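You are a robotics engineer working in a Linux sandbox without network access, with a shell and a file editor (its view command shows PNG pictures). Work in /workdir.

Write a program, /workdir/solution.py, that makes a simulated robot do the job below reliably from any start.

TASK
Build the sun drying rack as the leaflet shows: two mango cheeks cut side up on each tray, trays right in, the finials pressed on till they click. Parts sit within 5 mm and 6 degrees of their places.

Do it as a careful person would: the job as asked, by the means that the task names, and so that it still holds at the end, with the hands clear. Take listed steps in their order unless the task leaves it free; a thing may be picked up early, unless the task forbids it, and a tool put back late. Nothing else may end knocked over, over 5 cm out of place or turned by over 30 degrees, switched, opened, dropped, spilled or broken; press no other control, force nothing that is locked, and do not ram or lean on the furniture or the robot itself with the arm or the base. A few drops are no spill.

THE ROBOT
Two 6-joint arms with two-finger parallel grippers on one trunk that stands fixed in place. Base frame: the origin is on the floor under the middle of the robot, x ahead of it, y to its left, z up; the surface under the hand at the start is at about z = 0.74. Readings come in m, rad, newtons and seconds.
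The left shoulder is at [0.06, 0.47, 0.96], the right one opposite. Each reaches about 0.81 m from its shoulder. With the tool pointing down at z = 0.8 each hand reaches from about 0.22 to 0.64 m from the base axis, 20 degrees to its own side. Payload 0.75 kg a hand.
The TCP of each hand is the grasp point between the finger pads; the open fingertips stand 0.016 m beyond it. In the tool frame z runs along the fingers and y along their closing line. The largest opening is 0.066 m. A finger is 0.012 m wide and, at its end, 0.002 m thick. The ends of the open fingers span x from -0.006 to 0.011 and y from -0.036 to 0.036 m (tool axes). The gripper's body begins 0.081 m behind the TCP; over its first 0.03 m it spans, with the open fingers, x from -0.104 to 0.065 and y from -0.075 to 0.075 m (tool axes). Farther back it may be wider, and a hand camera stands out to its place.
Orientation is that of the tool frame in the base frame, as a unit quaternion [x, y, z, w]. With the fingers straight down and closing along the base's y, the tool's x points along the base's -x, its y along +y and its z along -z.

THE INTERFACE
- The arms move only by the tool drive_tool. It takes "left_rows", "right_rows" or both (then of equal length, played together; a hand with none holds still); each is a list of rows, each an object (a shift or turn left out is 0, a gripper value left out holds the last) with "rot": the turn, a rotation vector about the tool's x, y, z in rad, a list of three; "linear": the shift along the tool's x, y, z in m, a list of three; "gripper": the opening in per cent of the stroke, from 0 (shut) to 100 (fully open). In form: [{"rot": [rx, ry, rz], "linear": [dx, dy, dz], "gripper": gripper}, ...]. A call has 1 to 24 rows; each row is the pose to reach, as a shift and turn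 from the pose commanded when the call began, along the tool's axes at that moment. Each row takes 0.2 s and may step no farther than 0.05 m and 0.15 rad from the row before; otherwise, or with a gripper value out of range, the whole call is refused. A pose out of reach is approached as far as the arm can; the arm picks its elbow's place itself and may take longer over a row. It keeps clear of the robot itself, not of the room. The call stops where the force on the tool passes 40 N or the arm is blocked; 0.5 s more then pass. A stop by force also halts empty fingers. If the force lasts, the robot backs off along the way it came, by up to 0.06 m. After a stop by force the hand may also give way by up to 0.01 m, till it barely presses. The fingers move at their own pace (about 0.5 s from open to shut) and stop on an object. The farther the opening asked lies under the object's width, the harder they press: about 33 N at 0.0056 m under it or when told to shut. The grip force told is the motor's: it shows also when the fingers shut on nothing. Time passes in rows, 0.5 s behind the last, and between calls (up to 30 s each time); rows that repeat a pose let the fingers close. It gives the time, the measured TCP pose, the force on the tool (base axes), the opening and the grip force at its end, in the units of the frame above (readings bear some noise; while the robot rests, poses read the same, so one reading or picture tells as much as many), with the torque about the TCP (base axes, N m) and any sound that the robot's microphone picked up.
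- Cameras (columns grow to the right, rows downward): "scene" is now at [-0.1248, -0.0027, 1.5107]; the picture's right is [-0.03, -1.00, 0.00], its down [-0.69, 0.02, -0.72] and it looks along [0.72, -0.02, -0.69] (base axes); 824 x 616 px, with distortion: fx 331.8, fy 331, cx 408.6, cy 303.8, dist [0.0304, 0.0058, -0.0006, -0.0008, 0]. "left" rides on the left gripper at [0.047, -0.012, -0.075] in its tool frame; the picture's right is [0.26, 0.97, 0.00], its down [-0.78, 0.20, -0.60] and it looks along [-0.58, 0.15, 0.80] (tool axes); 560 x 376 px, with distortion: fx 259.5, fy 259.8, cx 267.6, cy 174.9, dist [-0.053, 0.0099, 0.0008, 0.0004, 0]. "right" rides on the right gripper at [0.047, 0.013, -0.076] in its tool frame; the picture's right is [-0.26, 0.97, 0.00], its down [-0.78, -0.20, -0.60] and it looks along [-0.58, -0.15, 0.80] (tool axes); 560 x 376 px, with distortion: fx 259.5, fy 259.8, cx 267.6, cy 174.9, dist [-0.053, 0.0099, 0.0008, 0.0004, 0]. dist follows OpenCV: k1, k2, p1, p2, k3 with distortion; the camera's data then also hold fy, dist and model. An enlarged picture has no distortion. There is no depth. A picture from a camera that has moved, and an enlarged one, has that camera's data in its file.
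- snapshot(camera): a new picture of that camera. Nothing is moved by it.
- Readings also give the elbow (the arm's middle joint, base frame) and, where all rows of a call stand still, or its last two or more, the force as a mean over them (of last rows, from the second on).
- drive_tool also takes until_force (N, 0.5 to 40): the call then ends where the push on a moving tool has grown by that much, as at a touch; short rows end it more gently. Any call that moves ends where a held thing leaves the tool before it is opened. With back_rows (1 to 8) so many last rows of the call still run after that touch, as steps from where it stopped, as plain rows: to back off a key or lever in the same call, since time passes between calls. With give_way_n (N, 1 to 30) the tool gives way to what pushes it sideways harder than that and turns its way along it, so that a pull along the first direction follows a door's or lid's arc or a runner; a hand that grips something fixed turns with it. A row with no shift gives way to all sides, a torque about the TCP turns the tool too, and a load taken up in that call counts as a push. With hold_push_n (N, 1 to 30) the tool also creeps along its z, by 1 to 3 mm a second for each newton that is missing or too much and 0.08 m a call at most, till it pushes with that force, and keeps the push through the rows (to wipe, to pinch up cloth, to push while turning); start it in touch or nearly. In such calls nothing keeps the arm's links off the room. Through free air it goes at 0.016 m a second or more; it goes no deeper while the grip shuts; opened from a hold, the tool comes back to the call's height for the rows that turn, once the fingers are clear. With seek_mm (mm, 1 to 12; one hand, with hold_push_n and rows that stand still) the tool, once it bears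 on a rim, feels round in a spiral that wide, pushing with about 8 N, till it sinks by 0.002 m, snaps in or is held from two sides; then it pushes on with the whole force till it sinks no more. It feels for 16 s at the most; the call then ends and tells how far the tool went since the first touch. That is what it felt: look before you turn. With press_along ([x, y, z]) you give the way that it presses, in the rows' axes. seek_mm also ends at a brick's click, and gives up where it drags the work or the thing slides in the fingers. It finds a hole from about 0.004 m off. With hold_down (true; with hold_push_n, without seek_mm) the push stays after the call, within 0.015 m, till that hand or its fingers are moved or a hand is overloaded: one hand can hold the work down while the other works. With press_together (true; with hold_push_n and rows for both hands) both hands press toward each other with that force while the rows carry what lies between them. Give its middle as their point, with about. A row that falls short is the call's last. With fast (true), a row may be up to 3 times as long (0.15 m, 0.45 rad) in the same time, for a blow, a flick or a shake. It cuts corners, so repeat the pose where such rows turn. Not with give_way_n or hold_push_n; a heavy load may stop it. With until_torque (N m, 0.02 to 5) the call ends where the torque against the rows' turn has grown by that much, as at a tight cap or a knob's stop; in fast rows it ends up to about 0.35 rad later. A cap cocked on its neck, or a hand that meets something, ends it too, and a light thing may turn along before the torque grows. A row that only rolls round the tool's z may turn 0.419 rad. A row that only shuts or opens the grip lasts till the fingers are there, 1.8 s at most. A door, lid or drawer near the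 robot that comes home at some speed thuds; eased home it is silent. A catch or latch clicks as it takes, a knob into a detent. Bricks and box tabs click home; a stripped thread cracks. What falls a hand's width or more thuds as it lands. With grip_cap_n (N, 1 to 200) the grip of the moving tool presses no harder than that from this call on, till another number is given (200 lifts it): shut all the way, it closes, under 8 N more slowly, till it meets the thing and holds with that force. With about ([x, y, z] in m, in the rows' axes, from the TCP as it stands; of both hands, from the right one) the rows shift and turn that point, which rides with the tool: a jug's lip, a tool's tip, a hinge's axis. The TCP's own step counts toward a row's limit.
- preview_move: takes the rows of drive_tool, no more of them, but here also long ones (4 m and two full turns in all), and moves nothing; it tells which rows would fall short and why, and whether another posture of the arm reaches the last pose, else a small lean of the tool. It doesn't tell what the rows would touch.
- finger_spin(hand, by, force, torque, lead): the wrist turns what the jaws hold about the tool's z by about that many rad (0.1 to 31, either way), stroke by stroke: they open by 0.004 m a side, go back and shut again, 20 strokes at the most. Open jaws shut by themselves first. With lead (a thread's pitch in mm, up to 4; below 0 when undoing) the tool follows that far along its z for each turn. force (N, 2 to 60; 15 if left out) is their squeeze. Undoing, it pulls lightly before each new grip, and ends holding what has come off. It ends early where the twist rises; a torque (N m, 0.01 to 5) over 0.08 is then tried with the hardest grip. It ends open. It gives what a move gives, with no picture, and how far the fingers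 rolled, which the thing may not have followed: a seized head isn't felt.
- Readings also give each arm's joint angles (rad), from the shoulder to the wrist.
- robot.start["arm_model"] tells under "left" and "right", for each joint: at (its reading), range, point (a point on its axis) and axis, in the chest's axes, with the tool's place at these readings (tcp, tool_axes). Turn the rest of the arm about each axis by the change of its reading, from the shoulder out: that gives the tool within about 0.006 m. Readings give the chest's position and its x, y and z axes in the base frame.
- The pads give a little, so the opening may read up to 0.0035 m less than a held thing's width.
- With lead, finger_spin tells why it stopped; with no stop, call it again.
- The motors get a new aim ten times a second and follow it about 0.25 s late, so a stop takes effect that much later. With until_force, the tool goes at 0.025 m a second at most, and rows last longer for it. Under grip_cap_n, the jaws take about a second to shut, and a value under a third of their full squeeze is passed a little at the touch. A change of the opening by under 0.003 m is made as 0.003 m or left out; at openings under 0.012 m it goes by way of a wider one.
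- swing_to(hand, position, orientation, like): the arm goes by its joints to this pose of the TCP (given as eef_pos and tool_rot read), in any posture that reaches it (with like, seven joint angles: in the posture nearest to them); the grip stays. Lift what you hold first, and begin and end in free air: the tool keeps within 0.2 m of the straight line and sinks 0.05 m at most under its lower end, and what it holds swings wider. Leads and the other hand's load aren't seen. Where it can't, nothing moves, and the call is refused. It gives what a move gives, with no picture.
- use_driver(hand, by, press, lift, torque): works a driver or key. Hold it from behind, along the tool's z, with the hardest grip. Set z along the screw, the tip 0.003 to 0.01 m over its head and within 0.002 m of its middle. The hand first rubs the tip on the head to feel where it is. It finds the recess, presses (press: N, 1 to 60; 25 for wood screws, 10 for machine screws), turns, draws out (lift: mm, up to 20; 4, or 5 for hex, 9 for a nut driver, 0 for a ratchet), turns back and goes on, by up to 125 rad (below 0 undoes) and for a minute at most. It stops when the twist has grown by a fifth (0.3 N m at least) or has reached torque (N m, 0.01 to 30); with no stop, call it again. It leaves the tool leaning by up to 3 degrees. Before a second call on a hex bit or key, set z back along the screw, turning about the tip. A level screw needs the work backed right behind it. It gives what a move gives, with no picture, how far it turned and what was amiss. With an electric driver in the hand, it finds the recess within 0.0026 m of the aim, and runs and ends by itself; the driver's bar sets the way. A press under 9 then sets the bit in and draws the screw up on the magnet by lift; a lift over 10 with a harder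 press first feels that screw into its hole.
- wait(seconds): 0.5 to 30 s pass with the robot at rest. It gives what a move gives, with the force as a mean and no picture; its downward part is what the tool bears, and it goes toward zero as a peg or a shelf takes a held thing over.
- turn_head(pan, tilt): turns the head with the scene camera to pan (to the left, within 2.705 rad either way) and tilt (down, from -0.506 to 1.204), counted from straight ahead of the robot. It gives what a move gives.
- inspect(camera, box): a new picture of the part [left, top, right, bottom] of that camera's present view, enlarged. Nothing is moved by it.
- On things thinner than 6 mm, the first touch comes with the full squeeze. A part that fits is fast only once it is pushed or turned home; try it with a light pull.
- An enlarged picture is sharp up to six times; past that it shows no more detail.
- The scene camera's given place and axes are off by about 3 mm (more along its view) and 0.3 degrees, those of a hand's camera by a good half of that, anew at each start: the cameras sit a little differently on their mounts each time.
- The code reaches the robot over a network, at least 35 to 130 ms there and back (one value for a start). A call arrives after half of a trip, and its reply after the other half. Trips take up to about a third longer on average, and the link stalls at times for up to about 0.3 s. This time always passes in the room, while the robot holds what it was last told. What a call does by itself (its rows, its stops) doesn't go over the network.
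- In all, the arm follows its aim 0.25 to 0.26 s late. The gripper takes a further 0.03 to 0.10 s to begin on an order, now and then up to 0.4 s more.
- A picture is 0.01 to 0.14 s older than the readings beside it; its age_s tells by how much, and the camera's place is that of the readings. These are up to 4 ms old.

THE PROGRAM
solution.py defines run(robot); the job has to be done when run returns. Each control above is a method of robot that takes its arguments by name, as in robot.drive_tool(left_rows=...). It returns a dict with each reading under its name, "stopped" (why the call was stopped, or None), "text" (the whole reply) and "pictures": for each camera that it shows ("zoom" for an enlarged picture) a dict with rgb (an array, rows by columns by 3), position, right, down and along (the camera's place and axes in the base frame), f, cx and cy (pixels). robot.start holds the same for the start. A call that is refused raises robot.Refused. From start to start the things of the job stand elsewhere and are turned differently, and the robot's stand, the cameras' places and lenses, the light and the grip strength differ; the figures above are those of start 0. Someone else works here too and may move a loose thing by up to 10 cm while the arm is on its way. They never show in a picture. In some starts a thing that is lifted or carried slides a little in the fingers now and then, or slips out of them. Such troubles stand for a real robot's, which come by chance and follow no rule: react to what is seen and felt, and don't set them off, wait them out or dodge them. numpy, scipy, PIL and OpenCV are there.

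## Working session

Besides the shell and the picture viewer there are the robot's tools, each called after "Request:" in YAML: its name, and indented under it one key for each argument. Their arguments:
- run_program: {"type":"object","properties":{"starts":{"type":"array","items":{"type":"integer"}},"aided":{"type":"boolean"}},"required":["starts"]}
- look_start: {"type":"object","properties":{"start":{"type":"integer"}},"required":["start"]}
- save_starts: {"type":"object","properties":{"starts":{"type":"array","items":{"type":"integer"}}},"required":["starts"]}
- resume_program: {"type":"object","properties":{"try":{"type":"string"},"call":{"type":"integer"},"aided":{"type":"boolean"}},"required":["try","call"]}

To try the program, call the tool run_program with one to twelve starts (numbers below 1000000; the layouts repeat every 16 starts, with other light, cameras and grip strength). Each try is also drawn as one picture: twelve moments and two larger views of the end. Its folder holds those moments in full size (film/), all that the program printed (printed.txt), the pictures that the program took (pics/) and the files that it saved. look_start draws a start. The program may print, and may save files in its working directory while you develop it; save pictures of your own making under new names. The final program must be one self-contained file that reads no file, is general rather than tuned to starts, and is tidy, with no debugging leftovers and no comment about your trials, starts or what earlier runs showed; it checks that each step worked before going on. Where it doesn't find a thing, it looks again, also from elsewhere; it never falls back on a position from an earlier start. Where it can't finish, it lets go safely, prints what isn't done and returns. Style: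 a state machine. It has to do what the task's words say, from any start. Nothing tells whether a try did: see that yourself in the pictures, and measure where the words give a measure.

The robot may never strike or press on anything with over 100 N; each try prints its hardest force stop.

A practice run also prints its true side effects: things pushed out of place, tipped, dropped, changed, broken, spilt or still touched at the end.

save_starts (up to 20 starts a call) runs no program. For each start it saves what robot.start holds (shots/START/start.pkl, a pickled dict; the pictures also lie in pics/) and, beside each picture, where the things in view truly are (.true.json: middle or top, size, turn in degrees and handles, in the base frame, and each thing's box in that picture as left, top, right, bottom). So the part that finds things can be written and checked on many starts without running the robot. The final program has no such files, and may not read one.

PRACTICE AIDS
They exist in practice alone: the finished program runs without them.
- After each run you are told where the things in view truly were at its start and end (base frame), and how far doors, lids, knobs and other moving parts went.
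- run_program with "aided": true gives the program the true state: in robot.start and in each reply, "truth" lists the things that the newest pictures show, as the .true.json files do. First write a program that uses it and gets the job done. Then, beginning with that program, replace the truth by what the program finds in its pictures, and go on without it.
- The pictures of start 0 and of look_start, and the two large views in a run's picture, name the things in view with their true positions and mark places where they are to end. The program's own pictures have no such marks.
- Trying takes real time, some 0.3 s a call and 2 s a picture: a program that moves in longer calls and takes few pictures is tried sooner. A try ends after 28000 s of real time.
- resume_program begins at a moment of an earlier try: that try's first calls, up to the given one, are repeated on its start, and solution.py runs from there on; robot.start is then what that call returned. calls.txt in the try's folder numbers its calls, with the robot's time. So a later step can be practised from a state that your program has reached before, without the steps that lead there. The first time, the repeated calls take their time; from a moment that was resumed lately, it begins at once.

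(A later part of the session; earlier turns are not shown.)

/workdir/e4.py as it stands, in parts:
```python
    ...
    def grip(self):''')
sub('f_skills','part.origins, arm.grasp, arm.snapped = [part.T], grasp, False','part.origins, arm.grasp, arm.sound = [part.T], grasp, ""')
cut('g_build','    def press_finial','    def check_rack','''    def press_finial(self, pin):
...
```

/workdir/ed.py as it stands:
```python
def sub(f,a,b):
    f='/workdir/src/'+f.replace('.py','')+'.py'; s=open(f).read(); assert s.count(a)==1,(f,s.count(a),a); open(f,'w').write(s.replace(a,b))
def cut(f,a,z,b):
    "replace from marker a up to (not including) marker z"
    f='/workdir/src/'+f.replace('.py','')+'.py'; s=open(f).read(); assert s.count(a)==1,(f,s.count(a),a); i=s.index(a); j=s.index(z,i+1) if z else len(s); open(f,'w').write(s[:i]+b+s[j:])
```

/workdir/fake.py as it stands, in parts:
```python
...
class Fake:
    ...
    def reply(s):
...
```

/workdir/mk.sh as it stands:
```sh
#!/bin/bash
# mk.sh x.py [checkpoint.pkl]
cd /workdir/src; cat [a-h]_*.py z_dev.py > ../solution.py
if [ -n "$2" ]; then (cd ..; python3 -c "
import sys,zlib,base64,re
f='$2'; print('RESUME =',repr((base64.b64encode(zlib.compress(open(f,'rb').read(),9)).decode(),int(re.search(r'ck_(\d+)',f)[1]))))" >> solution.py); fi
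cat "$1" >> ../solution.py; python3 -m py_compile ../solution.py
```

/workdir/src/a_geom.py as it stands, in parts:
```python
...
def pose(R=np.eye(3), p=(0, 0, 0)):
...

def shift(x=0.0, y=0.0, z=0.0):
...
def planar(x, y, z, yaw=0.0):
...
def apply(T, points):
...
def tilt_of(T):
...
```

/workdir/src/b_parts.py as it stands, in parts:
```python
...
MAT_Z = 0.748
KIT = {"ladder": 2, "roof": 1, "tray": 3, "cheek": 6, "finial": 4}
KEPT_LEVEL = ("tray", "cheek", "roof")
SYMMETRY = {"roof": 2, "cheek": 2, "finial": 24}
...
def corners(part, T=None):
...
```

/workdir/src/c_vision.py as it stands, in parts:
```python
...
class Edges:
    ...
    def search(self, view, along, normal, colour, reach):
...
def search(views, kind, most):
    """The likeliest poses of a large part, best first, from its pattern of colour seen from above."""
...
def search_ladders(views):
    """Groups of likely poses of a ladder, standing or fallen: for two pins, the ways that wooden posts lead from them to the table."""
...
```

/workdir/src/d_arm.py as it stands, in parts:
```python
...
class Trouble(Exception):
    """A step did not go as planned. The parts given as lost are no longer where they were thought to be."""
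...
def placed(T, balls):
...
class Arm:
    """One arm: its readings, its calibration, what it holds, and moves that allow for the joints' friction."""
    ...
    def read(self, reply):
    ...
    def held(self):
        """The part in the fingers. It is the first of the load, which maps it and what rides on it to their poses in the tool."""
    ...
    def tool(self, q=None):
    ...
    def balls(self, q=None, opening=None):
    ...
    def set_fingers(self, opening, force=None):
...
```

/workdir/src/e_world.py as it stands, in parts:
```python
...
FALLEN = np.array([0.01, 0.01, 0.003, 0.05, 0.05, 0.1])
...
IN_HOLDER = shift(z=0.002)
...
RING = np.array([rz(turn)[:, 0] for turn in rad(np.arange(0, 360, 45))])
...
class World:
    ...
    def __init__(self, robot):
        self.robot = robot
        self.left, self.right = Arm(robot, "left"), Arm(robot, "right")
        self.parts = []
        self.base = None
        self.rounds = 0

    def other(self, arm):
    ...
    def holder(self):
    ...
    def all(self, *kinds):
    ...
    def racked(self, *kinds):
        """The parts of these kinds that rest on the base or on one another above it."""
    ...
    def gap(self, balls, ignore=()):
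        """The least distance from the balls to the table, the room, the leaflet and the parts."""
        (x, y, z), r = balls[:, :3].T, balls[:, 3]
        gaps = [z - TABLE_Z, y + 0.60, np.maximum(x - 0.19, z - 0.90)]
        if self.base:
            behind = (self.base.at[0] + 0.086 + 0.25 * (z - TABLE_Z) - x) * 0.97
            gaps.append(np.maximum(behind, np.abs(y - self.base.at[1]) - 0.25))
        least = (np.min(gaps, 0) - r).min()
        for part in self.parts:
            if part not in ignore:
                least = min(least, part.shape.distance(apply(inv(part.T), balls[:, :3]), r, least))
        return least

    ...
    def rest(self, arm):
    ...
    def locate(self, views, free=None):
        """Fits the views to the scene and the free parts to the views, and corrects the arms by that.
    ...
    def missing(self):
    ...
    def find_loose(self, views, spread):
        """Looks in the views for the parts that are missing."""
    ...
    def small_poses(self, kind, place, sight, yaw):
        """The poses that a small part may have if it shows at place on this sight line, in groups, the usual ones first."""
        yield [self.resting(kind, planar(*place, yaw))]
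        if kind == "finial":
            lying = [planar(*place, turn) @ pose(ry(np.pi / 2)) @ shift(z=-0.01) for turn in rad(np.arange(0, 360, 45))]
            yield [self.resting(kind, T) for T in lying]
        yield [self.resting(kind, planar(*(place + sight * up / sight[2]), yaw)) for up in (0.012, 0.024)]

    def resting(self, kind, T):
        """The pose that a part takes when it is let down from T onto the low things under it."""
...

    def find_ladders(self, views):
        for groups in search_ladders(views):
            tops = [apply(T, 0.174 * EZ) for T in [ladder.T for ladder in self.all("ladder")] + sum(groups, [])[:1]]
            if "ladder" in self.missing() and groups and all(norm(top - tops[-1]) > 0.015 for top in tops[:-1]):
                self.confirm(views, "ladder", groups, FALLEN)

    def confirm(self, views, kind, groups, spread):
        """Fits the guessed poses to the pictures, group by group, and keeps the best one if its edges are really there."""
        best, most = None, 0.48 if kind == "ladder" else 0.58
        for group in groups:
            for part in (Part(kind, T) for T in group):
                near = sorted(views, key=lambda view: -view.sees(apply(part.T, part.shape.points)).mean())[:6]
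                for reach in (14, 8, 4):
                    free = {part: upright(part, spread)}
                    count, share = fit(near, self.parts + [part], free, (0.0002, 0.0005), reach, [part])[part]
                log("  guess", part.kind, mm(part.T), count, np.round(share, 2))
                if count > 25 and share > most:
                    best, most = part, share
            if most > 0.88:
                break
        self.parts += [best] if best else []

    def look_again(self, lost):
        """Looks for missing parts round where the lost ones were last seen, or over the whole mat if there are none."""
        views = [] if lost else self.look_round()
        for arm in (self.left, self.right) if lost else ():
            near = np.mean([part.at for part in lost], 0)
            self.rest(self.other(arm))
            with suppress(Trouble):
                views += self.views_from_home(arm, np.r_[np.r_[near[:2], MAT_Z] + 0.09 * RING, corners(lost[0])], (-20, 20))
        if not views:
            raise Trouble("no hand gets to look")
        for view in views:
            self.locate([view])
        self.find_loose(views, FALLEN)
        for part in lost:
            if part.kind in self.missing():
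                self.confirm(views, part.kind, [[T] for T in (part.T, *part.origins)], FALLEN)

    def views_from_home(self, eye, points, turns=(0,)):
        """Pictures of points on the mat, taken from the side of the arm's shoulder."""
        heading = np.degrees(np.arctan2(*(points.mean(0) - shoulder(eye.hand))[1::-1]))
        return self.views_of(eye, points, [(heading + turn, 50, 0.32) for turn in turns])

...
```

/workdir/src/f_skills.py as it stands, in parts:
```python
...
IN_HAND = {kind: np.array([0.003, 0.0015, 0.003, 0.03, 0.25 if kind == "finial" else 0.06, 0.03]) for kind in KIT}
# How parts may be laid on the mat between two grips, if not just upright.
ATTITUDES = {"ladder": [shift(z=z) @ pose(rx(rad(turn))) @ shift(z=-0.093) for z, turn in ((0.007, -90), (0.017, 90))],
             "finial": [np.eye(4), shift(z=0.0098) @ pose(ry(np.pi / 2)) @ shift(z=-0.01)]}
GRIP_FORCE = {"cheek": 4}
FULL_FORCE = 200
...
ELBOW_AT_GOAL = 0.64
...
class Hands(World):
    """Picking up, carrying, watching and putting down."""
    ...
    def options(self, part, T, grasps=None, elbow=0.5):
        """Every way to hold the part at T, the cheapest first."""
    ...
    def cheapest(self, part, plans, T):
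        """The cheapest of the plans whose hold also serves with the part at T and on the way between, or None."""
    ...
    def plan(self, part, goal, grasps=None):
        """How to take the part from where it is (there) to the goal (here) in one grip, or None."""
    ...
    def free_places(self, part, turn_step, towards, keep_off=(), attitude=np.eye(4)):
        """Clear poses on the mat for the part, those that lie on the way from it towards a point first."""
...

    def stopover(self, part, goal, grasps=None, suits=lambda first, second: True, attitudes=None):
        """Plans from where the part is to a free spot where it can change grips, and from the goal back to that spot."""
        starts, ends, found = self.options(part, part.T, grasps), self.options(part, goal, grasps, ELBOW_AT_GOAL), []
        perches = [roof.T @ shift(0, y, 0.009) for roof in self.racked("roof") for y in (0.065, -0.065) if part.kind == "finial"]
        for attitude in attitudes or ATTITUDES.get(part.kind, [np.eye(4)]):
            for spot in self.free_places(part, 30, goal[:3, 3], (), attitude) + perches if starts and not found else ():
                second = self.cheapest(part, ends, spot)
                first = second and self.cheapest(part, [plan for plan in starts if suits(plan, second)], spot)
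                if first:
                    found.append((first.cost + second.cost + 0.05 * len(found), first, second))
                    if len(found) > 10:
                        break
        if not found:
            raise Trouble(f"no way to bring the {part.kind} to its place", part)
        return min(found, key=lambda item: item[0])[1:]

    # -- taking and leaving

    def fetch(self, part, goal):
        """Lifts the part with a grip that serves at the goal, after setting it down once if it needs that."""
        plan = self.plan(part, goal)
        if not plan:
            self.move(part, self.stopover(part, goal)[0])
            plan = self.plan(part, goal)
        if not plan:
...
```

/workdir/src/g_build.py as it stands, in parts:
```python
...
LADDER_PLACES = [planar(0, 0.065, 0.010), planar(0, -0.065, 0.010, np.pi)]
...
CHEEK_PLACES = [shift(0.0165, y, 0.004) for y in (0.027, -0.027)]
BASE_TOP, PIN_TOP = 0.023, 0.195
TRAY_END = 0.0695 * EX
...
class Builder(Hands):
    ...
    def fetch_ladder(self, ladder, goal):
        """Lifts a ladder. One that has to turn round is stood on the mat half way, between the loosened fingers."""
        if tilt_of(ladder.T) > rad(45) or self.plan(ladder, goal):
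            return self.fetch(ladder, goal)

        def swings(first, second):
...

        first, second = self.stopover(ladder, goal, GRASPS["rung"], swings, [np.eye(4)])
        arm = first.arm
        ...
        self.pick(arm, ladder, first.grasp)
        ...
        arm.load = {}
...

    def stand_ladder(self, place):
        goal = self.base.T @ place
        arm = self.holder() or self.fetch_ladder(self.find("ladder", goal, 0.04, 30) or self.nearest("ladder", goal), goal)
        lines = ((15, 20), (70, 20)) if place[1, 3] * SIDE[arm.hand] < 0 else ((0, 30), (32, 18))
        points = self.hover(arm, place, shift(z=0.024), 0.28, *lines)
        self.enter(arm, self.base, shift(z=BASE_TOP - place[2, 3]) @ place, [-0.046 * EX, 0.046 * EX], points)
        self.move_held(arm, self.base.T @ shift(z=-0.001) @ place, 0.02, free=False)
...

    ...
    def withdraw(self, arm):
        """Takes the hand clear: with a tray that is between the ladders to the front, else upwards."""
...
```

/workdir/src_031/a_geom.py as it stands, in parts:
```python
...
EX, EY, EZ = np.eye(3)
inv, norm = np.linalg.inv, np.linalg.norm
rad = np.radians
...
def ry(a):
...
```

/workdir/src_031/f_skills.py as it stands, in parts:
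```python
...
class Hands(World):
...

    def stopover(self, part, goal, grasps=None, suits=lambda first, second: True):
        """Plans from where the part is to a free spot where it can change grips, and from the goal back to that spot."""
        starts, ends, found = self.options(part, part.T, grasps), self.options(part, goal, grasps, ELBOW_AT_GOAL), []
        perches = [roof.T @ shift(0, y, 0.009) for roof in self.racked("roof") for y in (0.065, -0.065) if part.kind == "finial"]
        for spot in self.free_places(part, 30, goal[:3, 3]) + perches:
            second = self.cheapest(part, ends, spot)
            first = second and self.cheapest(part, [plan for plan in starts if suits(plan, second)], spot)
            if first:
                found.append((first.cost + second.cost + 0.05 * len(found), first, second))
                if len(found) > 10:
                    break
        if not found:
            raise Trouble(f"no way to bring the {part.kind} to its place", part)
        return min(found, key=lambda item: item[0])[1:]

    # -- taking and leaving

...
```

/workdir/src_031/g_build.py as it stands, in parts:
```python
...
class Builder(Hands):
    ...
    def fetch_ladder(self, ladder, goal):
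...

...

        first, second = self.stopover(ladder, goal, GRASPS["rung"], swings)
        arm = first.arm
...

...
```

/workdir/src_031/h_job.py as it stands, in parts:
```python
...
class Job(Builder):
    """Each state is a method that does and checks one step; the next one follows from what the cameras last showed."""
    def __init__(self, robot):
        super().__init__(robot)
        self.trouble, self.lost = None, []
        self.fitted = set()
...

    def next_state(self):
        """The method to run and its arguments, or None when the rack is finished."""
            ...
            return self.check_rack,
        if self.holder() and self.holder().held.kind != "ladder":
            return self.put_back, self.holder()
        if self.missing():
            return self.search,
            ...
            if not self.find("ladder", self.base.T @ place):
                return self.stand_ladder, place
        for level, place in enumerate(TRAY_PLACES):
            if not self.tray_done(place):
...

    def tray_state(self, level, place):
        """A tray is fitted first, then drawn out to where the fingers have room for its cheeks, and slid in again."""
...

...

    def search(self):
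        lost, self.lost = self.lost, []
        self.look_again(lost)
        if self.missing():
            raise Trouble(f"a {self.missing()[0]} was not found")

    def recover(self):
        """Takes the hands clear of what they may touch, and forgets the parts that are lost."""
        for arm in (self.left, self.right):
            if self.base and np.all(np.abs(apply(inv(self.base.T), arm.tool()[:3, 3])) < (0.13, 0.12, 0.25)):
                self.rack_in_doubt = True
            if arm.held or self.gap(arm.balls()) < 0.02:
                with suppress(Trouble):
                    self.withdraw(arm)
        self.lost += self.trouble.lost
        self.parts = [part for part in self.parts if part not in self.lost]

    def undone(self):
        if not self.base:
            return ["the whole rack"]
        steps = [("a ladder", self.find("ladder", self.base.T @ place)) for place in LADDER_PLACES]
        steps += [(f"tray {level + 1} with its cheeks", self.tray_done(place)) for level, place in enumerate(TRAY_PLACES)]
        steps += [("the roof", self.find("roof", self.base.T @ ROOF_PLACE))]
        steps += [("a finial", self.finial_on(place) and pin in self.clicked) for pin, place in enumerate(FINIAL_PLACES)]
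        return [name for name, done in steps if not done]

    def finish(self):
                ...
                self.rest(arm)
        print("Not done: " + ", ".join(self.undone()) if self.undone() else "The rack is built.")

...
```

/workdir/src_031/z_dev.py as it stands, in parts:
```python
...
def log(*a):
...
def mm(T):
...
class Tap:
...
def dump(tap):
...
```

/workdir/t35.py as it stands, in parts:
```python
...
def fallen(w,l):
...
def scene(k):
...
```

```bash
cd /workdir && cat > e5.py <<'E'
from ed import *
cut('f_skills','# How parts may be laid','GRIP_FORCE = {','')
sub('b_parts','KEPT_LEVEL = ','FINIAL_ON_ITS_SIDE = shift(z=0.0098) @ pose(ry(np.pi / 2)) @ shift(z=-0.01)\nKEPT_LEVEL = ')
cut('f_skills','    def stopover(','    # -- taking and leaving','''    def stopover(self, part, goal, grasps=None, suits=lambda first, second: True):
        """Plans from where the part is to a free spot where it can change grips, and from the goal back to that spot."""
        starts, ends, found = self.options(part, part.T, grasps), self.options(part, goal, grasps, ELBOW_AT_GOAL), []
        perches = [roof.T @ shift(0, y, 0.009) for roof in self.racked("roof") for y in (0.065, -0.065) if part.kind == "finial"]
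        for spot in self.free_places(part, 30, goal[:3, 3]) + perches if starts else ():
            second = self.cheapest(part, ends, spot)
            first = second and self.cheapest(part, [plan for plan in starts if suits(plan, second)], spot)
            if first:
                found.append((first.cost + second.cost + 0.05 * len(found), first, second))
                if len(found) > 10:
                    break
        if not found:
            raise Trouble(f"no way to bring the {part.kind} to its place", part)
        return min(found, key=lambda item: item[0])[1:]

''')
sub('g_build','GRASPS["rung"], swings, [np.eye(4)])','GRASPS["rung"], swings)')
sub('g_build','''        if tilt_of(ladder.T) > rad(45) or self.plan(ladder, goal):
''','''        if self.plan(ladder, goal):
''')
cut('g_build','    def stand_ladder(','        lines = (','''    def spare_ladders(self):
        return [ladder for ladder in self.all("ladder") if not any(map(ladder.is_at, self.base.T @ LADDER_PLACES))]

    def holder_places(self):
        """The places of a ladder in the holders, either way round."""
        return [inv(self.base.T) @ holder.T @ IN_HOLDER @ planar(0, 0, 0, turn)
                for turn in (np.pi, 0) for holder in self.all("holder")]

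    def is_free(self, place, ladder):
        ignore = (ladder, *self.all("base", "holder", "mat"))
        return self.gap(placed(self.base.T @ place, ladder.shape.balls), ignore) > 0

    def stand_ladder(self, ladder, place):
        arm = self.holder() or self.fetch_ladder(ladder, self.base.T @ place)
''')
sub('g_build','''shift(z=BASE_TOP - place[2, 3]) @ place, [-0.046''','''shift(z=PEG) @ place, [-0.046''')
sub('g_build','BASE_TOP, PIN_TOP = 0.023, 0.195','BASE_TOP, PIN_TOP, PEG = 0.023, 0.195, 0.013')
# lost parts
sub('e_world','''        self.parts = []
        self.base = None
''','''        self.parts, self.lost = [], []
        self.base = None
''')
sub('e_world','''        for part in self.parts:
            if part not in ignore:
''','''        for part in self.parts + [part for part in self.lost if part.kind == "ladder"]:
            if part not in ignore:
''')
cut('e_world','    def look_again(','    def views_from_home','''    def look_near_lost(self):
        """Pictures from both hands of where the lost parts were last seen."""
        views = []
        for arm in (self.left, self.right) if self.lost else ():
            near = np.r_[np.mean([part.at for part in self.lost], 0)[:2], MAT_Z]
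            around = np.r_[near + (0.06 + self.lost[0].shape.reach / 2) * RING, corners(self.lost[0])]
            with suppress(Trouble):
                self.rest(self.other(arm))
                views += self.views_from_home(arm, around, (-20, 20))
        return views

    def find_again(self, views):
        """Looks for the missing parts in the views: anywhere, where they were last seen, and where they were taken from."""
        for view in views:
            self.locate([view])
        self.find_loose(views, FALLEN)
        for part in self.lost:
            if part.kind in self.missing():
                self.confirm(views, part.kind, [[T] for T in (part.T, *part.origins)], FALLEN)

''')
sub('e_world','''                if count > 25 and share > most:
''','''                if count > 25 and share > most and all(norm(part.middle - other.middle) > 0.012 for other in self.all(kind)):
''')
cut('e_world','    def find_ladders(','    def confirm(','''    def find_ladders(self, views):
        for groups in search_ladders(views):
            if "ladder" in self.missing():
                self.confirm(views, "ladder", groups, FALLEN)

''')
sub('e_world','''        if kind == "finial":
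            lying = [planar(*place, turn) @ pose(ry(np.pi / 2)) @ shift(z=-0.01) for turn in rad(np.arange(0, 360, 45))]
            yield [self.resting(kind, T) for T in lying]
''','''        if kind == "finial":
            tumbled = [planar(*place, turn) @ FINIAL_ON_ITS_SIDE for turn in rad(np.arange(0, 360, 45))]
            yield [self.resting(kind, T) for T in (*tumbled, pose(ry(np.pi), place))]
''')
cut('h_job','    def search(self):','    def undone','''    def search(self):
        for look in (self.look_near_lost, self.look_round):
            views = self.missing() and look()
            if views:
                self.find_again(views)
        if self.missing():
            raise Trouble(f"a {self.missing()[0]} was not found")
        self.lost = []

    def recover(self):
        """Takes the hands clear of what they may touch, and forgets the parts that are lost or may have been knocked."""
        lost = list(self.trouble.lost)
        if any(part.kind == "ladder" for part in lost):
            lost, self.rack_in_doubt = lost + self.spare_ladders(), True
        for arm in (self.left, self.right):
            if self.base and np.all(np.abs(apply(inv(self.base.T), arm.tool()[:3, 3])) < (0.13, 0.12, 0.25)):
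                self.rack_in_doubt = True
            with suppress(Trouble):
                if not arm.held and arm.opening > 0.003 and arm.reply[arm.hand + "_gripper_force"] > 2:
                    arm.set_fingers(arm.opening + 0.01)
                if arm.held or self.gap(arm.balls()) < 0.02:
                    self.withdraw(arm)
        self.lost += [part for part in self.parts if part in lost and part not in {**self.left.load, **self.right.load}]
        self.parts = [part for part in self.parts if part not in self.lost]

''')
sub('h_job','self.trouble, self.lost = None, []','self.trouble, self.ladder_place = None, None')
sub('h_job','''        if self.holder() and self.holder().held.kind != "ladder":
            return self.put_back, self.holder()
''','''        if self.holder():
            arm = self.holder()
            return (self.stand_ladder, arm.held, self.ladder_place) if arm.held.kind == "ladder" else (self.put_back, arm)
''')
sub('h_job','''                return self.stand_ladder, place
''','''                return self.ladder_state(place)
''')
sub('h_job','''    def tray_state(self''','''    def ladder_state(self, place):
        """A fallen ladder goes first: to its place if one grip serves for that, or else into a holder."""
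        spare = sorted(self.spare_ladders(), key=lambda ladder: norm(ladder.at - self.base.at) - tilt_of(ladder.T))
        ways = ((ladder, target) for ladder in spare
                for target in [place] + self.holder_places() * bool(tilt_of(ladder.T) > rad(20))
                if self.is_free(target, ladder) and self.plan(ladder, self.base.T @ target))
        ladder, self.ladder_place = next(ways, (spare[-1], place))
        return self.stand_ladder, ladder, self.ladder_place

    def tray_state(self''')
E
python3 e5.py; cat > t36.py <<'E'
exec(open('t35.py').read().split("if __name__")[0])
msgs=[]; dv.log=lambda *a:msgs.append(str(a[2])) if a[0]=='TROUBLE' else None
for k in range(int(sys.argv[2])):
    st,w,l,second=scene(k); t=time.time(); out=[]; up=l.T[:3,2]
    head=f"{st} {second} top {(apply(l.T,.154*EZ)-w.base.at).round(2)} head {np.degrees(np.arctan2(up[1],up[0])):.0f} {'up' if l.T[2,1]<0 else 'down'}"
    try:
        for _ in range(5):
            a,*args=w.next_state()
            if a!=w.stand_ladder: break
            out.append(f"{'F' if args[0] is l else 'o'}{args[1][1,3]:.2f}"); a(*args)
        res='OK'
    except Trouble as e: res=f'FAIL {e}'
    print(head,out,res,round(time.time()-t),flush=True)
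E
export OMP_NUM_THREADS=1; python3 t36.py 1 20 > o1.txt 2>&1 & python3 t36.py 2 20 > o2.txt 2>&1; wait; cat o1.txt o2.txt | grep -c OK;  cat o1.txt o2.txt | grep -v OK
```

```text
34
0 1 top [-0.16  0.15  0.02] head 90 up ['F-0.07'] FAIL no way to bring the ladder to its place 0
1 0 top [-0.02  0.04  0.03] head 55 up ['o0.07', 'F-0.07'] FAIL no way to bring the ladder to its place 2
2 1 top [ 0.04 -0.05  0.04] head 9 down ['F-0.07'] FAIL no way to bring the ladder to its place 0
4 0 top [-0.07  0.01  0.02] head 62 up ['o0.07', 'F-0.07'] FAIL no way to bring the ladder to its place 2
7 0 top [-0.01  0.11  0.04] head 36 down ['o0.07', 'F-0.07'] FAIL no way to bring the ladder to its place 2
9 0 top [-0.15  0.17  0.02] head 118 up ['o0.07', 'F-0.07'] FAIL no way to bring the ladder to its place 2
```

```bash
cd /workdir && cat > src/x11.py <<'E'
# ---- fault injection: one ladder drop, then stop when both ladders stand
_close, _command = Hands.close_on, Arm.command
PICKS = [0]
def close_on(self, arm, part, grasp):
    _close(self, arm, part, grasp); PICKS[0] += 1
    arm.fuse = RNG.uniform(0.05, 0.17) if PICKS[0] == WHICH else None
def command(self, aims, opening=None, **options):
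    if self.held and getattr(self, "fuse", None):
        last = self.aim
        for k, aim in enumerate(aims):
            self.fuse -= norm(aim[:3, 3] - last[:3, 3]); last = aim
            if self.fuse <= 0:
                self.fuse = None
                if k: _command(self, aims[:k])
                fallen, self.load = list(self.load), {}
                log("INJECT", self.robot.n, fallen[0].kind, len(fallen), mm(fallen[0].T))
                _command(self, aims[k:k + 2], self.width + 0.007)
                _command(self, [self.aim], 0.0)
                raise Trouble(f"the {fallen[0].kind} slipped (injected)", *fallen)
    return _command(self, aims, opening, **options)
Hands.close_on, Arm.command = close_on, command
Job.tray_state = lambda *a: None
def run(robot):
    global RNG, WHICH
    RNG = np.random.default_rng(int(robot.start["pictures"]["left"]["rgb"].sum())); WHICH = RNG.choice([1, 1, 2, 2, 3])
    w = Job(Tap(robot)); tap = w.robot
    try:
        w.run()
    except Exception as e:
        print("ended by", repr(e)); log(traceback.format_exc())
    dump(tap)
E
sed -i 's/    print("Not done/    print("Not done/' src/h_job.py; ./mk.sh x11.py; grep -E "TROUBLE|INJECT|checkpoint|  way|#" runs/031_start61/log.txt | tail -42 | head -22 | cut -c1-200
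```

```text
== checkpoint 484 lay_cheek t 772.7 794
== checkpoint 498 lay_cheek t 797.3 817
== checkpoint 514 slide_in t 823.9 837
INJECT 523 tray 3 [343.2 -68.5 791.5 | 0.4 -0.0 -0.7]
TROUBLE 525 the tray slipped (injected)
== checkpoint 525 recover t 842.8 850
== checkpoint 526 search t 844.4 850
== checkpoint 536 slide_in t 862.8 862
  way right 0.014
== checkpoint 564 slide_in t 898.3 901
  way left 0.014
INJECT 593 tray 1 [422.8 124.7 788.9 | 0.1 0.4 -0.3]
TROUBLE 595 the tray slipped (injected)
== checkpoint 595 recover t 957.1 948
== checkpoint 597 search t 964.8 952
== checkpoint 606 slide_in t 981.2 962
TROUBLE 606 no way to bring the tray to its place
== checkpoint 606 recover t 981.2 972
== checkpoint 606 search t 981.2 972
== checkpoint 616 slide_in t 1010.4 988
TROUBLE 616 no way to bring the tray to its place
== checkpoint 616 recover t 1010.4 998
```

Request:
run_program:
  starts: [62,63,64,65,66,67,68,69]
  aided: true

```text
start 62: the program ran to its end; ended at 521 s after 369 calls; force stops 0; side effects: none; picture: runs/032_start62/film.png
truly, at the start (base frame, m): ladder side middle [0.525, -0.207, 0.842], turned -90.0 degrees; ladder side middle [0.525, -0.272, 0.842], turned -90.0 degrees; cane tray middle [0.523, 0.118, 0.757], turned -90.0 degrees; mango cheek middle [0.306, -0.203, 0.759], turned 60.0 degrees; mango cheek middle [0.401, -0.113, 0.759], turned -20.0 degrees; cane tray middle [0.523, 0.283, 0.757], turned -90.0 degrees; mango cheek middle [0.322, -0.337, 0.759], turned 5.0 degrees; mango cheek middle [0.397, -0.337, 0.759], turned 0.0 degrees; cane tray middle [0.331, 0.273, 0.757], turned -11.0 degrees; mango cheek middle [0.322, -0.442, 0.759], turned 10.0 degrees; mango cheek middle [0.397, -0.442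, 0.759], turned 5.0 degrees; net roof middle [0.564, -0.396, 0.763], turned 20.0 degrees; red finial middle [0.321, 0.143, 0.758], turned 145.0 degrees; red finial middle [0.373, 0.165, 0.758], turned -153.0 degrees; red finial middle [0.342, 0.023, 0.758], turned 46.0 degrees; red finial middle [0.367, 0.104, 0.758], turned 140.0 degrees
truly, at the end (base frame, m): ladder side middle [0.566, -0.183, 0.781], turned -90.0 degrees; ladder side middle [0.501, -0.305, 0.775], turned 77.0 degrees; cane tray middle [0.523, 0.118, 0.757], turned -90.0 degrees; mango cheek middle [0.307, -0.203, 0.759], turned 60.0 degrees; mango cheek middle [0.402, -0.113, 0.759], turned -20.0 degrees; cane tray middle [0.523, 0.283, 0.757], turned -90.0 degrees; mango cheek middle [0.323, -0.337, 0.759], turned 5.0 degrees; mango cheek middle [0.398, -0.337, 0.759], turned 0.0 degrees; cane tray middle [0.331, 0.273, 0.757], turned -11.0 degrees; mango cheek middle [0.322, -0.442, 0.759], turned 10.0 degrees; mango cheek middle [0.397, -0.442, 0.759], turned 5.0 degrees; net roof middle [0.565, -0.397, 0.763], turned 20.0 degrees; red finial middle [0.322, 0.143, 0.758], turned 145.0 degrees; red finial middle [0.374, 0.165, 0.758], turned -153.0 degrees; red finial middle [0.343, 0.023, 0.758], turned 46.0 degrees; red finial middle [0.368, 0.104, 0.758], turned 139.0 degrees
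Not done: a ladder, a ladder, tray 1 with its cheeks, tray 2 with its cheeks, tray 3 with its cheeks, the roof, a finial, a finial, a finial, a finial

start 63: the program ran to its end; ended at 689 s after 660 calls; force stops 0; side effects: none; picture: runs/032_start63/film.png
truly, at the start (base frame, m): ladder side middle [0.525, -0.207, 0.842], turned -90.0 degrees; ladder side middle [0.525, -0.272, 0.842], turned -90.0 degrees; cane tray middle [0.523, 0.118, 0.757], turned -90.0 degrees; mango cheek middle [0.322, -0.232, 0.759], turned 0.0 degrees; mango cheek middle [0.387, -0.131, 0.759], turned -66.0 degrees; cane tray middle [0.523, 0.283, 0.757], turned -90.0 degrees; mango cheek middle [0.322, -0.337, 0.759], turned 5.0 degrees; mango cheek middle [0.397, -0.337, 0.759], turned 0.0 degrees; cane tray middle [0.361, 0.283, 0.757], turned -90.0 degrees; mango cheek middle [0.322, -0.442, 0.759], turned 10.0 degrees; mango cheek middle [0.397, -0.442, 0.759], turned 5.0 degrees; net roof middle [0.574, -0.408, 0.763], turned -118.0 degrees; red finial middle [0.299, 0.177, 0.758], turned 114.0 degrees; red finial middle [0.385, 0.158, 0.758], turned -90.0 degrees; red finial middle [0.326, 0.048, 0.758], turned 179.0 degrees; red finial middle [0.404, 0.062, 0.758], turned -29.0 degrees
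truly, at the end (base frame, m): ladder side middle [0.548, -0.054, 0.784], turned -9.0 degrees; ladder side middle [0.296, -0.065, 0.76], turned 159.0 degrees; cane tray middle [0.523, 0.118, 0.757], turned -90.0 degrees; mango cheek middle [0.322, -0.232, 0.759], turned 0.0 degrees; mango cheek middle [0.387, -0.131, 0.759], turned -66.0 degrees; cane tray middle [0.523, 0.283, 0.757], turned -90.0 degrees; mango cheek middle [0.322, -0.337, 0.759], turned 5.0 degrees; mango cheek middle [0.397, -0.337, 0.759], turned 0.0 degrees; cane tray middle [0.361, 0.283, 0.757], turned -90.0 degrees; mango cheek middle [0.322, -0.442, 0.759], turned 10.0 degrees; mango cheek middle [0.397, -0.442, 0.759], turned 5.0 degrees; net roof middle [0.574, -0.408, 0.763], turned -118.0 degrees; red finial middle [0.299, 0.177, 0.758], turned 114.0 degrees; red finial middle [0.385, 0.158, 0.758], turned -90.0 degrees; red finial middle [0.326, 0.048, 0.758], turned 179.0 degrees; red finial middle [0.404, 0.062, 0.758], turned -29.0 degrees
Not done: a ladder, a ladder, tray 1 with its cheeks, tray 2 with its cheeks, tray 3 with its cheeks, the roof, a finial, a finial, a finial, a finial

start 64: the program ran to its end; ended at 356 s after 201 calls; force stops 0; side effects: none; picture: runs/032_start64/film.png
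truly, at the start (base frame, m): ladder side middle [0.575, -0.157, 0.842], turned -90.0 degrees; ladder side middle [0.575, -0.222, 0.842], turned -90.0 degrees; cane tray middle [0.573, 0.168, 0.757], turned -90.0 degrees; mango cheek middle [0.372, -0.182, 0.759], turned 0.0 degrees; mango cheek middle [0.421, -0.086, 0.759], turned 69.0 degrees; cane tray middle [0.573, 0.333, 0.757], turned -90.0 degrees; mango cheek middle [0.351, -0.283, 0.759], turned -42.0 degrees; mango cheek middle [0.456, -0.256, 0.759], turned -53.0 degrees; cane tray middle [0.411, 0.333, 0.757], turned -90.0 degrees; mango cheek middle [0.383, -0.388, 0.759], turned 6.0 degrees; mango cheek middle [0.477, -0.393, 0.759], turned 175.0 degrees; net roof middle [0.593, -0.348, 0.763], turned 97.0 degrees; red finial middle [0.375, 0.208, 0.758], turned -90.0 degrees; red finial middle [0.422, 0.209, 0.758], turned -168.0 degrees; red finial middle [0.356, 0.054, 0.758], turned -101.0 degrees; red finial middle [0.457, 0.035, 0.758], turned -112.0 degrees
truly, at the end (base frame, m): ladder side middle [0.571, 0.043, 0.85], turned -90.0 degrees; ladder side middle [0.571, -0.077, 0.85], turned 90.0 degrees; cane tray middle [0.573, 0.168, 0.757], turned -90.0 degrees; mango cheek middle [0.372, -0.182, 0.759], turned 0.0 degrees; mango cheek middle [0.421, -0.086, 0.759], turned 69.0 degrees; cane tray middle [0.573, 0.333, 0.757], turned -90.0 degrees; mango cheek middle [0.351, -0.283, 0.759], turned -42.0 degrees; mango cheek middle [0.456, -0.255, 0.759], turned -55.0 degrees; cane tray middle [0.411, 0.333, 0.757], turned -90.0 degrees; mango cheek middle [0.383, -0.388, 0.759], turned 6.0 degrees; mango cheek middle [0.474, -0.4, 0.759], turned 173.0 degrees; net roof middle [0.593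, -0.348, 0.763], turned 97.0 degrees; red finial middle [0.375, 0.208, 0.758], turned -90.0 degrees; red finial middle [0.422, 0.209, 0.758], turned -168.0 degrees; red finial middle [0.356, 0.054, 0.758], turned -100.0 degrees; red finial middle [0.457, 0.035, 0.758], turned -112.0 degrees
Not done: tray 1 with its cheeks, tray 2 with its cheeks, tray 3 with its cheeks, the roof, a finial, a finial, a finial, a finial

start 65: the program ran to its end; ended at 440 s after 233 calls; force stops 0; side effects: rack side1 is still touched; picture: runs/032_start65/film.png
truly, at the start (base frame, m): ladder side middle [0.525, -0.157, 0.842], turned -90.0 degrees; ladder side middle [0.525, -0.222, 0.842], turned -90.0 degrees; cane tray middle [0.523, 0.168, 0.757], turned -90.0 degrees; mango cheek middle [0.322, -0.182, 0.759], turned 0.0 degrees; mango cheek middle [0.398, -0.073, 0.759], turned -43.0 degrees; cane tray middle [0.523, 0.333, 0.757], turned -90.0 degrees; mango cheek middle [0.322, -0.287, 0.759], turned 5.0 degrees; mango cheek middle [0.397, -0.287, 0.759], turned 0.0 degrees; cane tray middle [0.361, 0.333, 0.757], turned -90.0 degrees; mango cheek middle [0.322, -0.392, 0.759], turned 10.0 degrees; mango cheek middle [0.397, -0.392, 0.759], turned 5.0 degrees; net roof middle [0.559, -0.328, 0.763], turned 9.0 degrees; red finial middle [0.325, 0.208, 0.758], turned -90.0 degrees; red finial middle [0.385, 0.208, 0.758], turned -90.0 degrees; red finial middle [0.31, 0.17, 0.758], turned 127.0 degrees; red finial middle [0.367, 0.076, 0.758], turned -106.0 degrees
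truly, at the end (base frame, m): ladder side middle [0.567, -0.098, 0.785], turned -91.0 degrees; ladder side middle [0.446, -0.189, 0.851], turned 156.0 degrees; cane tray middle [0.523, 0.168, 0.757], turned -90.0 degrees; mango cheek middle [0.322, -0.182, 0.759], turned 0.0 degrees; mango cheek middle [0.398, -0.073, 0.759], turned -43.0 degrees; cane tray middle [0.523, 0.333, 0.757], turned -90.0 degrees; mango cheek middle [0.322, -0.287, 0.759], turned 5.0 degrees; mango cheek middle [0.397, -0.287, 0.759], turned 0.0 degrees; cane tray middle [0.361, 0.333, 0.757], turned -90.0 degrees; mango cheek middle [0.322, -0.392, 0.759], turned 10.0 degrees; mango cheek middle [0.397, -0.392, 0.759], turned 5.0 degrees; net roof middle [0.559, -0.328, 0.763], turned 9.0 degrees; red finial middle [0.325, 0.208, 0.758], turned -90.0 degrees; red finial middle [0.385, 0.208, 0.758], turned -90.0 degrees; red finial middle [0.31, 0.17, 0.758], turned 127.0 degrees; red finial middle [0.367, 0.076, 0.758], turned -106.0 degrees
Not done: a ladder, a ladder, tray 1 with its cheeks, tray 2 with its cheeks, tray 3 with its cheeks, the roof, a finial, a finial, a finial, a finial

start 66: the program ran to its end; ended at 331 s after 200 calls; force stops 0; side effects: none; picture: runs/032_start66/film.png
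truly, at the start (base frame, m): ladder side middle [0.575, -0.157, 0.842], turned -90.0 degrees; ladder side middle [0.575, -0.222, 0.842], turned -90.0 degrees; cane tray middle [0.573, 0.168, 0.757], turned -90.0 degrees; mango cheek middle [0.359, -0.188, 0.759], turned 50.0 degrees; mango cheek middle [0.435, -0.098, 0.759], turned 93.0 degrees; cane tray middle [0.573, 0.333, 0.757], turned -90.0 degrees; mango cheek middle [0.372, -0.287, 0.759], turned 5.0 degrees; mango cheek middle [0.453, -0.25, 0.759], turned 167.0 degrees; cane tray middle [0.411, 0.333, 0.757], turned -90.0 degrees; mango cheek middle [0.372, -0.392, 0.759], turned 10.0 degrees; mango cheek middle [0.447, -0.392, 0.759], turned 5.0 degrees; net roof middle [0.609, -0.338, 0.763], turned -155.0 degrees; red finial middle [0.347, 0.187, 0.758], turned 128.0 degrees; red finial middle [0.435, 0.208, 0.758], turned -90.0 degrees; red finial middle [0.39, 0.088, 0.758], turned 93.0 degrees; red finial middle [0.414, 0.148, 0.758], turned -120.0 degrees
truly, at the end (base frame, m): ladder side middle [0.57, 0.043, 0.85], turned -90.0 degrees; ladder side middle [0.57, -0.078, 0.85], turned 90.0 degrees; cane tray middle [0.573, 0.168, 0.757], turned -90.0 degrees; mango cheek middle [0.359, -0.188, 0.759], turned 50.0 degrees; mango cheek middle [0.432, -0.099, 0.759], turned 101.0 degrees; cane tray middle [0.573, 0.333, 0.757], turned -90.0 degrees; mango cheek middle [0.372, -0.287, 0.759], turned 5.0 degrees; mango cheek middle [0.451, -0.25, 0.759], turned 160.0 degrees; cane tray middle [0.411, 0.333, 0.757], turned -90.0 degrees; mango cheek middle [0.372, -0.392, 0.759], turned 10.0 degrees; mango cheek middle [0.447, -0.392, 0.759], turned 5.0 degrees; net roof middle [0.609, -0.338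, 0.763], turned -155.0 degrees; red finial middle [0.347, 0.187, 0.758], turned 128.0 degrees; red finial middle [0.435, 0.208, 0.758], turned -90.0 degrees; red finial middle [0.39, 0.088, 0.758], turned 93.0 degrees; red finial middle [0.414, 0.148, 0.758], turned -120.0 degrees
Not done: tray 1 with its cheeks, tray 2 with its cheeks, tray 3 with its cheeks, the roof, a finial, a finial, a finial, a finial

start 67: the program ran to its end; ended at 408 s after 228 calls; force stops 0; side effects: none; picture: runs/032_start67/film.png
truly, at the start (base frame, m): ladder side middle [0.525, -0.207, 0.842], turned -90.0 degrees; ladder side middle [0.525, -0.272, 0.842], turned -90.0 degrees; cane tray middle [0.523, 0.118, 0.757], turned -90.0 degrees; mango cheek middle [0.313, -0.145, 0.759], turned 142.0 degrees; mango cheek middle [0.397, -0.232, 0.759], turned -5.0 degrees; cane tray middle [0.523, 0.283, 0.757], turned -90.0 degrees; mango cheek middle [0.322, -0.337, 0.759], turned 5.0 degrees; mango cheek middle [0.402, -0.368, 0.759], turned 39.0 degrees; cane tray middle [0.361, 0.283, 0.757], turned -90.0 degrees; mango cheek middle [0.322, -0.442, 0.759], turned 10.0 degrees; mango cheek middle [0.404, -0.466, 0.759], turned -9.0 degrees; net roof middle [0.525, -0.409, 0.763], turned -90.0 degrees; red finial middle [0.294, 0.138, 0.758], turned -64.0 degrees; red finial middle [0.385, 0.158, 0.758], turned -90.0 degrees; red finial middle [0.366, -0.006, 0.758], turned -99.0 degrees; red finial middle [0.409, 0.041, 0.758], turned 80.0 degrees
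truly, at the end (base frame, m): ladder side middle [0.52, -0.007, 0.85], turned -90.0 degrees; ladder side middle [0.52, -0.127, 0.85], turned 90.0 degrees; cane tray middle [0.523, 0.118, 0.757], turned -90.0 degrees; mango cheek middle [0.313, -0.145, 0.759], turned 142.0 degrees; mango cheek middle [0.402, -0.238, 0.759], turned -10.0 degrees; cane tray middle [0.523, 0.283, 0.757], turned -90.0 degrees; mango cheek middle [0.322, -0.337, 0.759], turned 5.0 degrees; mango cheek middle [0.402, -0.368, 0.759], turned 39.0 degrees; cane tray middle [0.361, 0.283, 0.757], turned -90.0 degrees; mango cheek middle [0.322, -0.442, 0.759], turned 10.0 degrees; mango cheek middle [0.404, -0.466, 0.759], turned -9.0 degrees; net roof middle [0.525, -0.409, 0.763], turned -90.0 degrees; red finial middle [0.294, 0.138, 0.758], turned -64.0 degrees; red finial middle [0.385, 0.158, 0.758], turned -90.0 degrees; red finial middle [0.366, -0.006, 0.758], turned -99.0 degrees; red finial middle [0.409, 0.041, 0.758], turned 80.0 degrees
Not done: tray 1 with its cheeks, tray 2 with its cheeks, tray 3 with its cheeks, the roof, a finial, a finial, a finial, a finial

start 68: the program ran to its end; ended at 419 s after 241 calls; force stops 0; side effects: none; picture: runs/032_start68/film.png
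truly, at the start (base frame, m): ladder side middle [0.525, -0.207, 0.842], turned -90.0 degrees; ladder side middle [0.525, -0.272, 0.842], turned -90.0 degrees; cane tray middle [0.523, 0.118, 0.757], turned -90.0 degrees; mango cheek middle [0.322, -0.232, 0.759], turned 0.0 degrees; mango cheek middle [0.401, -0.158, 0.759], turned 0.0 degrees; cane tray middle [0.523, 0.283, 0.757], turned -90.0 degrees; mango cheek middle [0.322, -0.337, 0.759], turned 5.0 degrees; mango cheek middle [0.397, -0.337, 0.759], turned 0.0 degrees; cane tray middle [0.361, 0.283, 0.757], turned -90.0 degrees; mango cheek middle [0.315, -0.453, 0.759], turned 100.0 degrees; mango cheek middle [0.418, -0.438, 0.759], turned 178.0 degrees; net roof middle [0.558, -0.388, 0.763], turned 99.0 degrees; red finial middle [0.309, 0.133, 0.758], turned 162.0 degrees; red finial middle [0.407, 0.184, 0.758], turned 17.0 degrees; red finial middle [0.369, 0.03, 0.758], turned 144.0 degrees; red finial middle [0.385, 0.098, 0.758], turned -90.0 degrees
truly, at the end (base frame, m): ladder side middle [0.52, -0.007, 0.85], turned -90.0 degrees; ladder side middle [0.52, -0.127, 0.85], turned 90.0 degrees; cane tray middle [0.523, 0.118, 0.757], turned -90.0 degrees; mango cheek middle [0.322, -0.232, 0.759], turned 0.0 degrees; mango cheek middle [0.401, -0.158, 0.759], turned 0.0 degrees; cane tray middle [0.523, 0.283, 0.757], turned -90.0 degrees; mango cheek middle [0.322, -0.337, 0.759], turned 5.0 degrees; mango cheek middle [0.397, -0.337, 0.759], turned 0.0 degrees; cane tray middle [0.361, 0.283, 0.757], turned -90.0 degrees; mango cheek middle [0.315, -0.453, 0.759], turned 100.0 degrees; mango cheek middle [0.418, -0.438, 0.759], turned 178.0 degrees; net roof middle [0.558, -0.388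, 0.763], turned 99.0 degrees; red finial middle [0.309, 0.133, 0.758], turned 162.0 degrees; red finial middle [0.407, 0.184, 0.758], turned 17.0 degrees; red finial middle [0.369, 0.03, 0.758], turned 144.0 degrees; red finial middle [0.385, 0.098, 0.758], turned -90.0 degrees
Not done: tray 1 with its cheeks, tray 2 with its cheeks, tray 3 with its cheeks, the roof, a finial, a finial, a finial, a finial

start 69: the program ran to its end; ended at 291 s after 151 calls; force stops 0; side effects: none; picture: runs/032_start69/film.png
truly, at the start (base frame, m): ladder side middle [0.625, -0.207, 0.842], turned -90.0 degrees; ladder side middle [0.625, -0.272, 0.842], turned -90.0 degrees; cane tray middle [0.623, 0.118, 0.757], turned -90.0 degrees; mango cheek middle [0.391, -0.181, 0.759], turned 55.0 degrees; mango cheek middle [0.497, -0.232, 0.759], turned -5.0 degrees; cane tray middle [0.623, 0.283, 0.757], turned -90.0 degrees; mango cheek middle [0.422, -0.337, 0.759], turned 5.0 degrees; mango cheek middle [0.497, -0.337, 0.759], turned 0.0 degrees; cane tray middle [0.461, 0.283, 0.757], turned -90.0 degrees; mango cheek middle [0.411, -0.435, 0.759], turned -25.0 degrees; mango cheek middle [0.497, -0.442, 0.759], turned 5.0 degrees; net roof middle [0.662, -0.411, 0.763], turned -157.0 degrees; red finial middle [0.411, 0.166, 0.758], turned -117.0 degrees; red finial middle [0.485, 0.158, 0.758], turned -90.0 degrees; red finial middle [0.447, -0.009, 0.758], turned -87.0 degrees; red finial middle [0.514, 0.065, 0.758], turned -87.0 degrees
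truly, at the end (base frame, m): ladder side middle [0.62, -0.008, 0.85], turned -90.0 degrees; ladder side middle [0.621, -0.127, 0.85], turned 90.0 degrees; cane tray middle [0.623, 0.118, 0.757], turned -90.0 degrees; mango cheek middle [0.391, -0.181, 0.759], turned 55.0 degrees; mango cheek middle [0.497, -0.232, 0.759], turned -5.0 degrees; cane tray middle [0.623, 0.283, 0.757], turned -90.0 degrees; mango cheek middle [0.422, -0.337, 0.759], turned 5.0 degrees; mango cheek middle [0.497, -0.337, 0.759], turned 0.0 degrees; cane tray middle [0.461, 0.283, 0.757], turned -90.0 degrees; mango cheek middle [0.411, -0.435, 0.759], turned -25.0 degrees; mango cheek middle [0.497, -0.442, 0.759], turned 5.0 degrees; net roof middle [0.662, -0.411, 0.763], turned -157.0 degrees; red finial middle [0.411, 0.166, 0.758], turned -117.0 degrees; red finial middle [0.447, -0.009, 0.758], turned -87.0 degrees; red finial middle [0.514, 0.065, 0.758], turned -87.0 degrees
Not done: tray 1 with its cheeks, tray 2 with its cheeks, tray 3 with its cheeks, the roof, a finial, a finial, a finial, a finial
```

```bash
cd /workdir
for s in 62 63 64 65 66 67 68 69; do echo "-- $s"; grep -E "TROUBLE|INJECT|pick|Error" runs/032_start$s/log.txt | head -14 | cut -c1-110; done
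```

```text
-- 62
pick ladder right grasp [-50.0 -1.5 183.2 | -24.4 138.2 8.9]
INJECT 63 ladder 1 [523.4 -166.0 774.7 | -0.4 0.4 -1.8]
TROUBLE 65 the ladder slipped (injected)
pick ladder right grasp [-49.3 -1.2 183.5 | -25.2 143.1 8.0]
TROUBLE 165 something holds up the ladder
TROUBLE 258 the ladder does not go into its place
TROUBLE 283 something holds up the ladder
TROUBLE 307 something holds up the ladder
TROUBLE 331 something holds up the ladder
TROUBLE 355 something holds up the ladder
TROUBLE 361 a ladder is no longer in the rack
-- 63
pick ladder right grasp [-50.0 -1.5 183.2 | -24.4 138.2 8.9]
INJECT 62 ladder 1 [523.8 -156.9 777.3 | -0.4 0.0 -0.2]
TROUBLE 64 the ladder slipped (injected)
pick ladder right grasp [-50.0 -1.5 183.2 | -24.4 138.2 8.9]
TROUBLE 183 something holds up the ladder
TROUBLE 223 something holds up the ladder
TROUBLE 352 the ladder does not go into its place
TROUBLE 447 the ladder does not go into its place
TROUBLE 471 something holds up the ladder
TROUBLE 596 the ladder does not go into its place
TROUBLE 645 the right arm can't reach
-- 64
pick ladder right grasp [-51.3 -1.9 182.3 | -22.6 128.4 10.6]
pick ladder right grasp [-2.4 -0.0 158.8 | 179.8 0.0 7.9]
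INJECT 86 ladder 1 [558.1 -211.7 781.1 | -0.0 -0.1 -17.1]
TROUBLE 88 the ladder slipped (injected)
pick ladder right grasp [-2.0 11.5 154.2 | 90.0 0.0 0.0]
-- 65
pick ladder right grasp [-50.0 -1.5 183.2 | -24.4 138.2 8.9]
INJECT 62 ladder 1 [526.1 -71.9 776.7 | -0.3 0.4 -0.1]
TROUBLE 64 the ladder slipped (injected)
pick ladder right grasp [-50.0 -1.5 183.2 | -24.4 138.2 8.9]
TROUBLE 163 something holds up the ladder
TROUBLE 181 the right arm can't reach
TROUBLE 187 the right arm can't reach
TROUBLE 193 a ladder is no longer in the rack
TROUBLE 211 the ladder is not seen in the fingers
TROUBLE 217 the right arm can't reach
TROUBLE 222 the right arm can't reach
-- 66
pick ladder right grasp [-51.3 -1.9 182.3 | -22.6 128.4 10.6]
pick ladder right grasp [-2.4 -0.0 158.8 | 179.8 0.0 7.9]
INJECT 97 ladder 1 [504.1 -210.6 795.1 | -0.4 -0.0 -5.9]
TROUBLE 99 the ladder slipped (injected)
pick ladder right grasp [-0.1 -12.2 154.2 | 10.7 122.0 122.0]
pick ladder right grasp [-2.4 -0.0 158.8 | 179.8 0.0 7.9]
-- 67
pick ladder right grasp [-50.0 -1.5 183.2 | -24.4 138.2 8.9]
pick ladder right grasp [2.8 0.0 158.6 | -0.0 -170.0 -0.0]
INJECT 90 ladder 1 [525.5 -214.1 779.3 | -0.1 0.2 71.1]
TROUBLE 92 the ladder slipped (injected)
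pick ladder right grasp [10.2 -9.1 154.2 | 37.9 -104.1 -104.1]
pick ladder right grasp [2.8 0.0 158.6 | -0.0 -170.0 -0.0]
-- 68
pick ladder right grasp [-50.0 -1.5 183.2 | -24.4 138.2 8.9]
pick ladder right grasp [2.8 0.0 158.6 | -0.0 -170.0 -0.0]
INJECT 92 ladder 1 [522.1 -244.2 775.9 | 0.3 0.1 29.0]
TROUBLE 94 the ladder slipped (injected)
pick ladder right grasp [-48.5 -4.3 182.8 | -69.2 119.8 28.7]
TROUBLE 185 the ladder is not seen in the fingers
pick ladder right grasp [2.8 0.0 158.6 | -0.0 -170.0 -0.0]
-- 69
pick ladder right grasp [-50.3 -2.5 182.8 | -35.2 131.2 14.6]
INJECT 60 ladder 1 [631.7 -198.8 773.3 | -0.2 0.2 0.9]
TROUBLE 62 the ladder slipped (injected)
pick ladder right grasp [-50.3 -2.5 182.8 | -35.2 131.2 14.6]
pick ladder right grasp [0.6 0.0 159.3 | 0.0 165.0 0.0]
```

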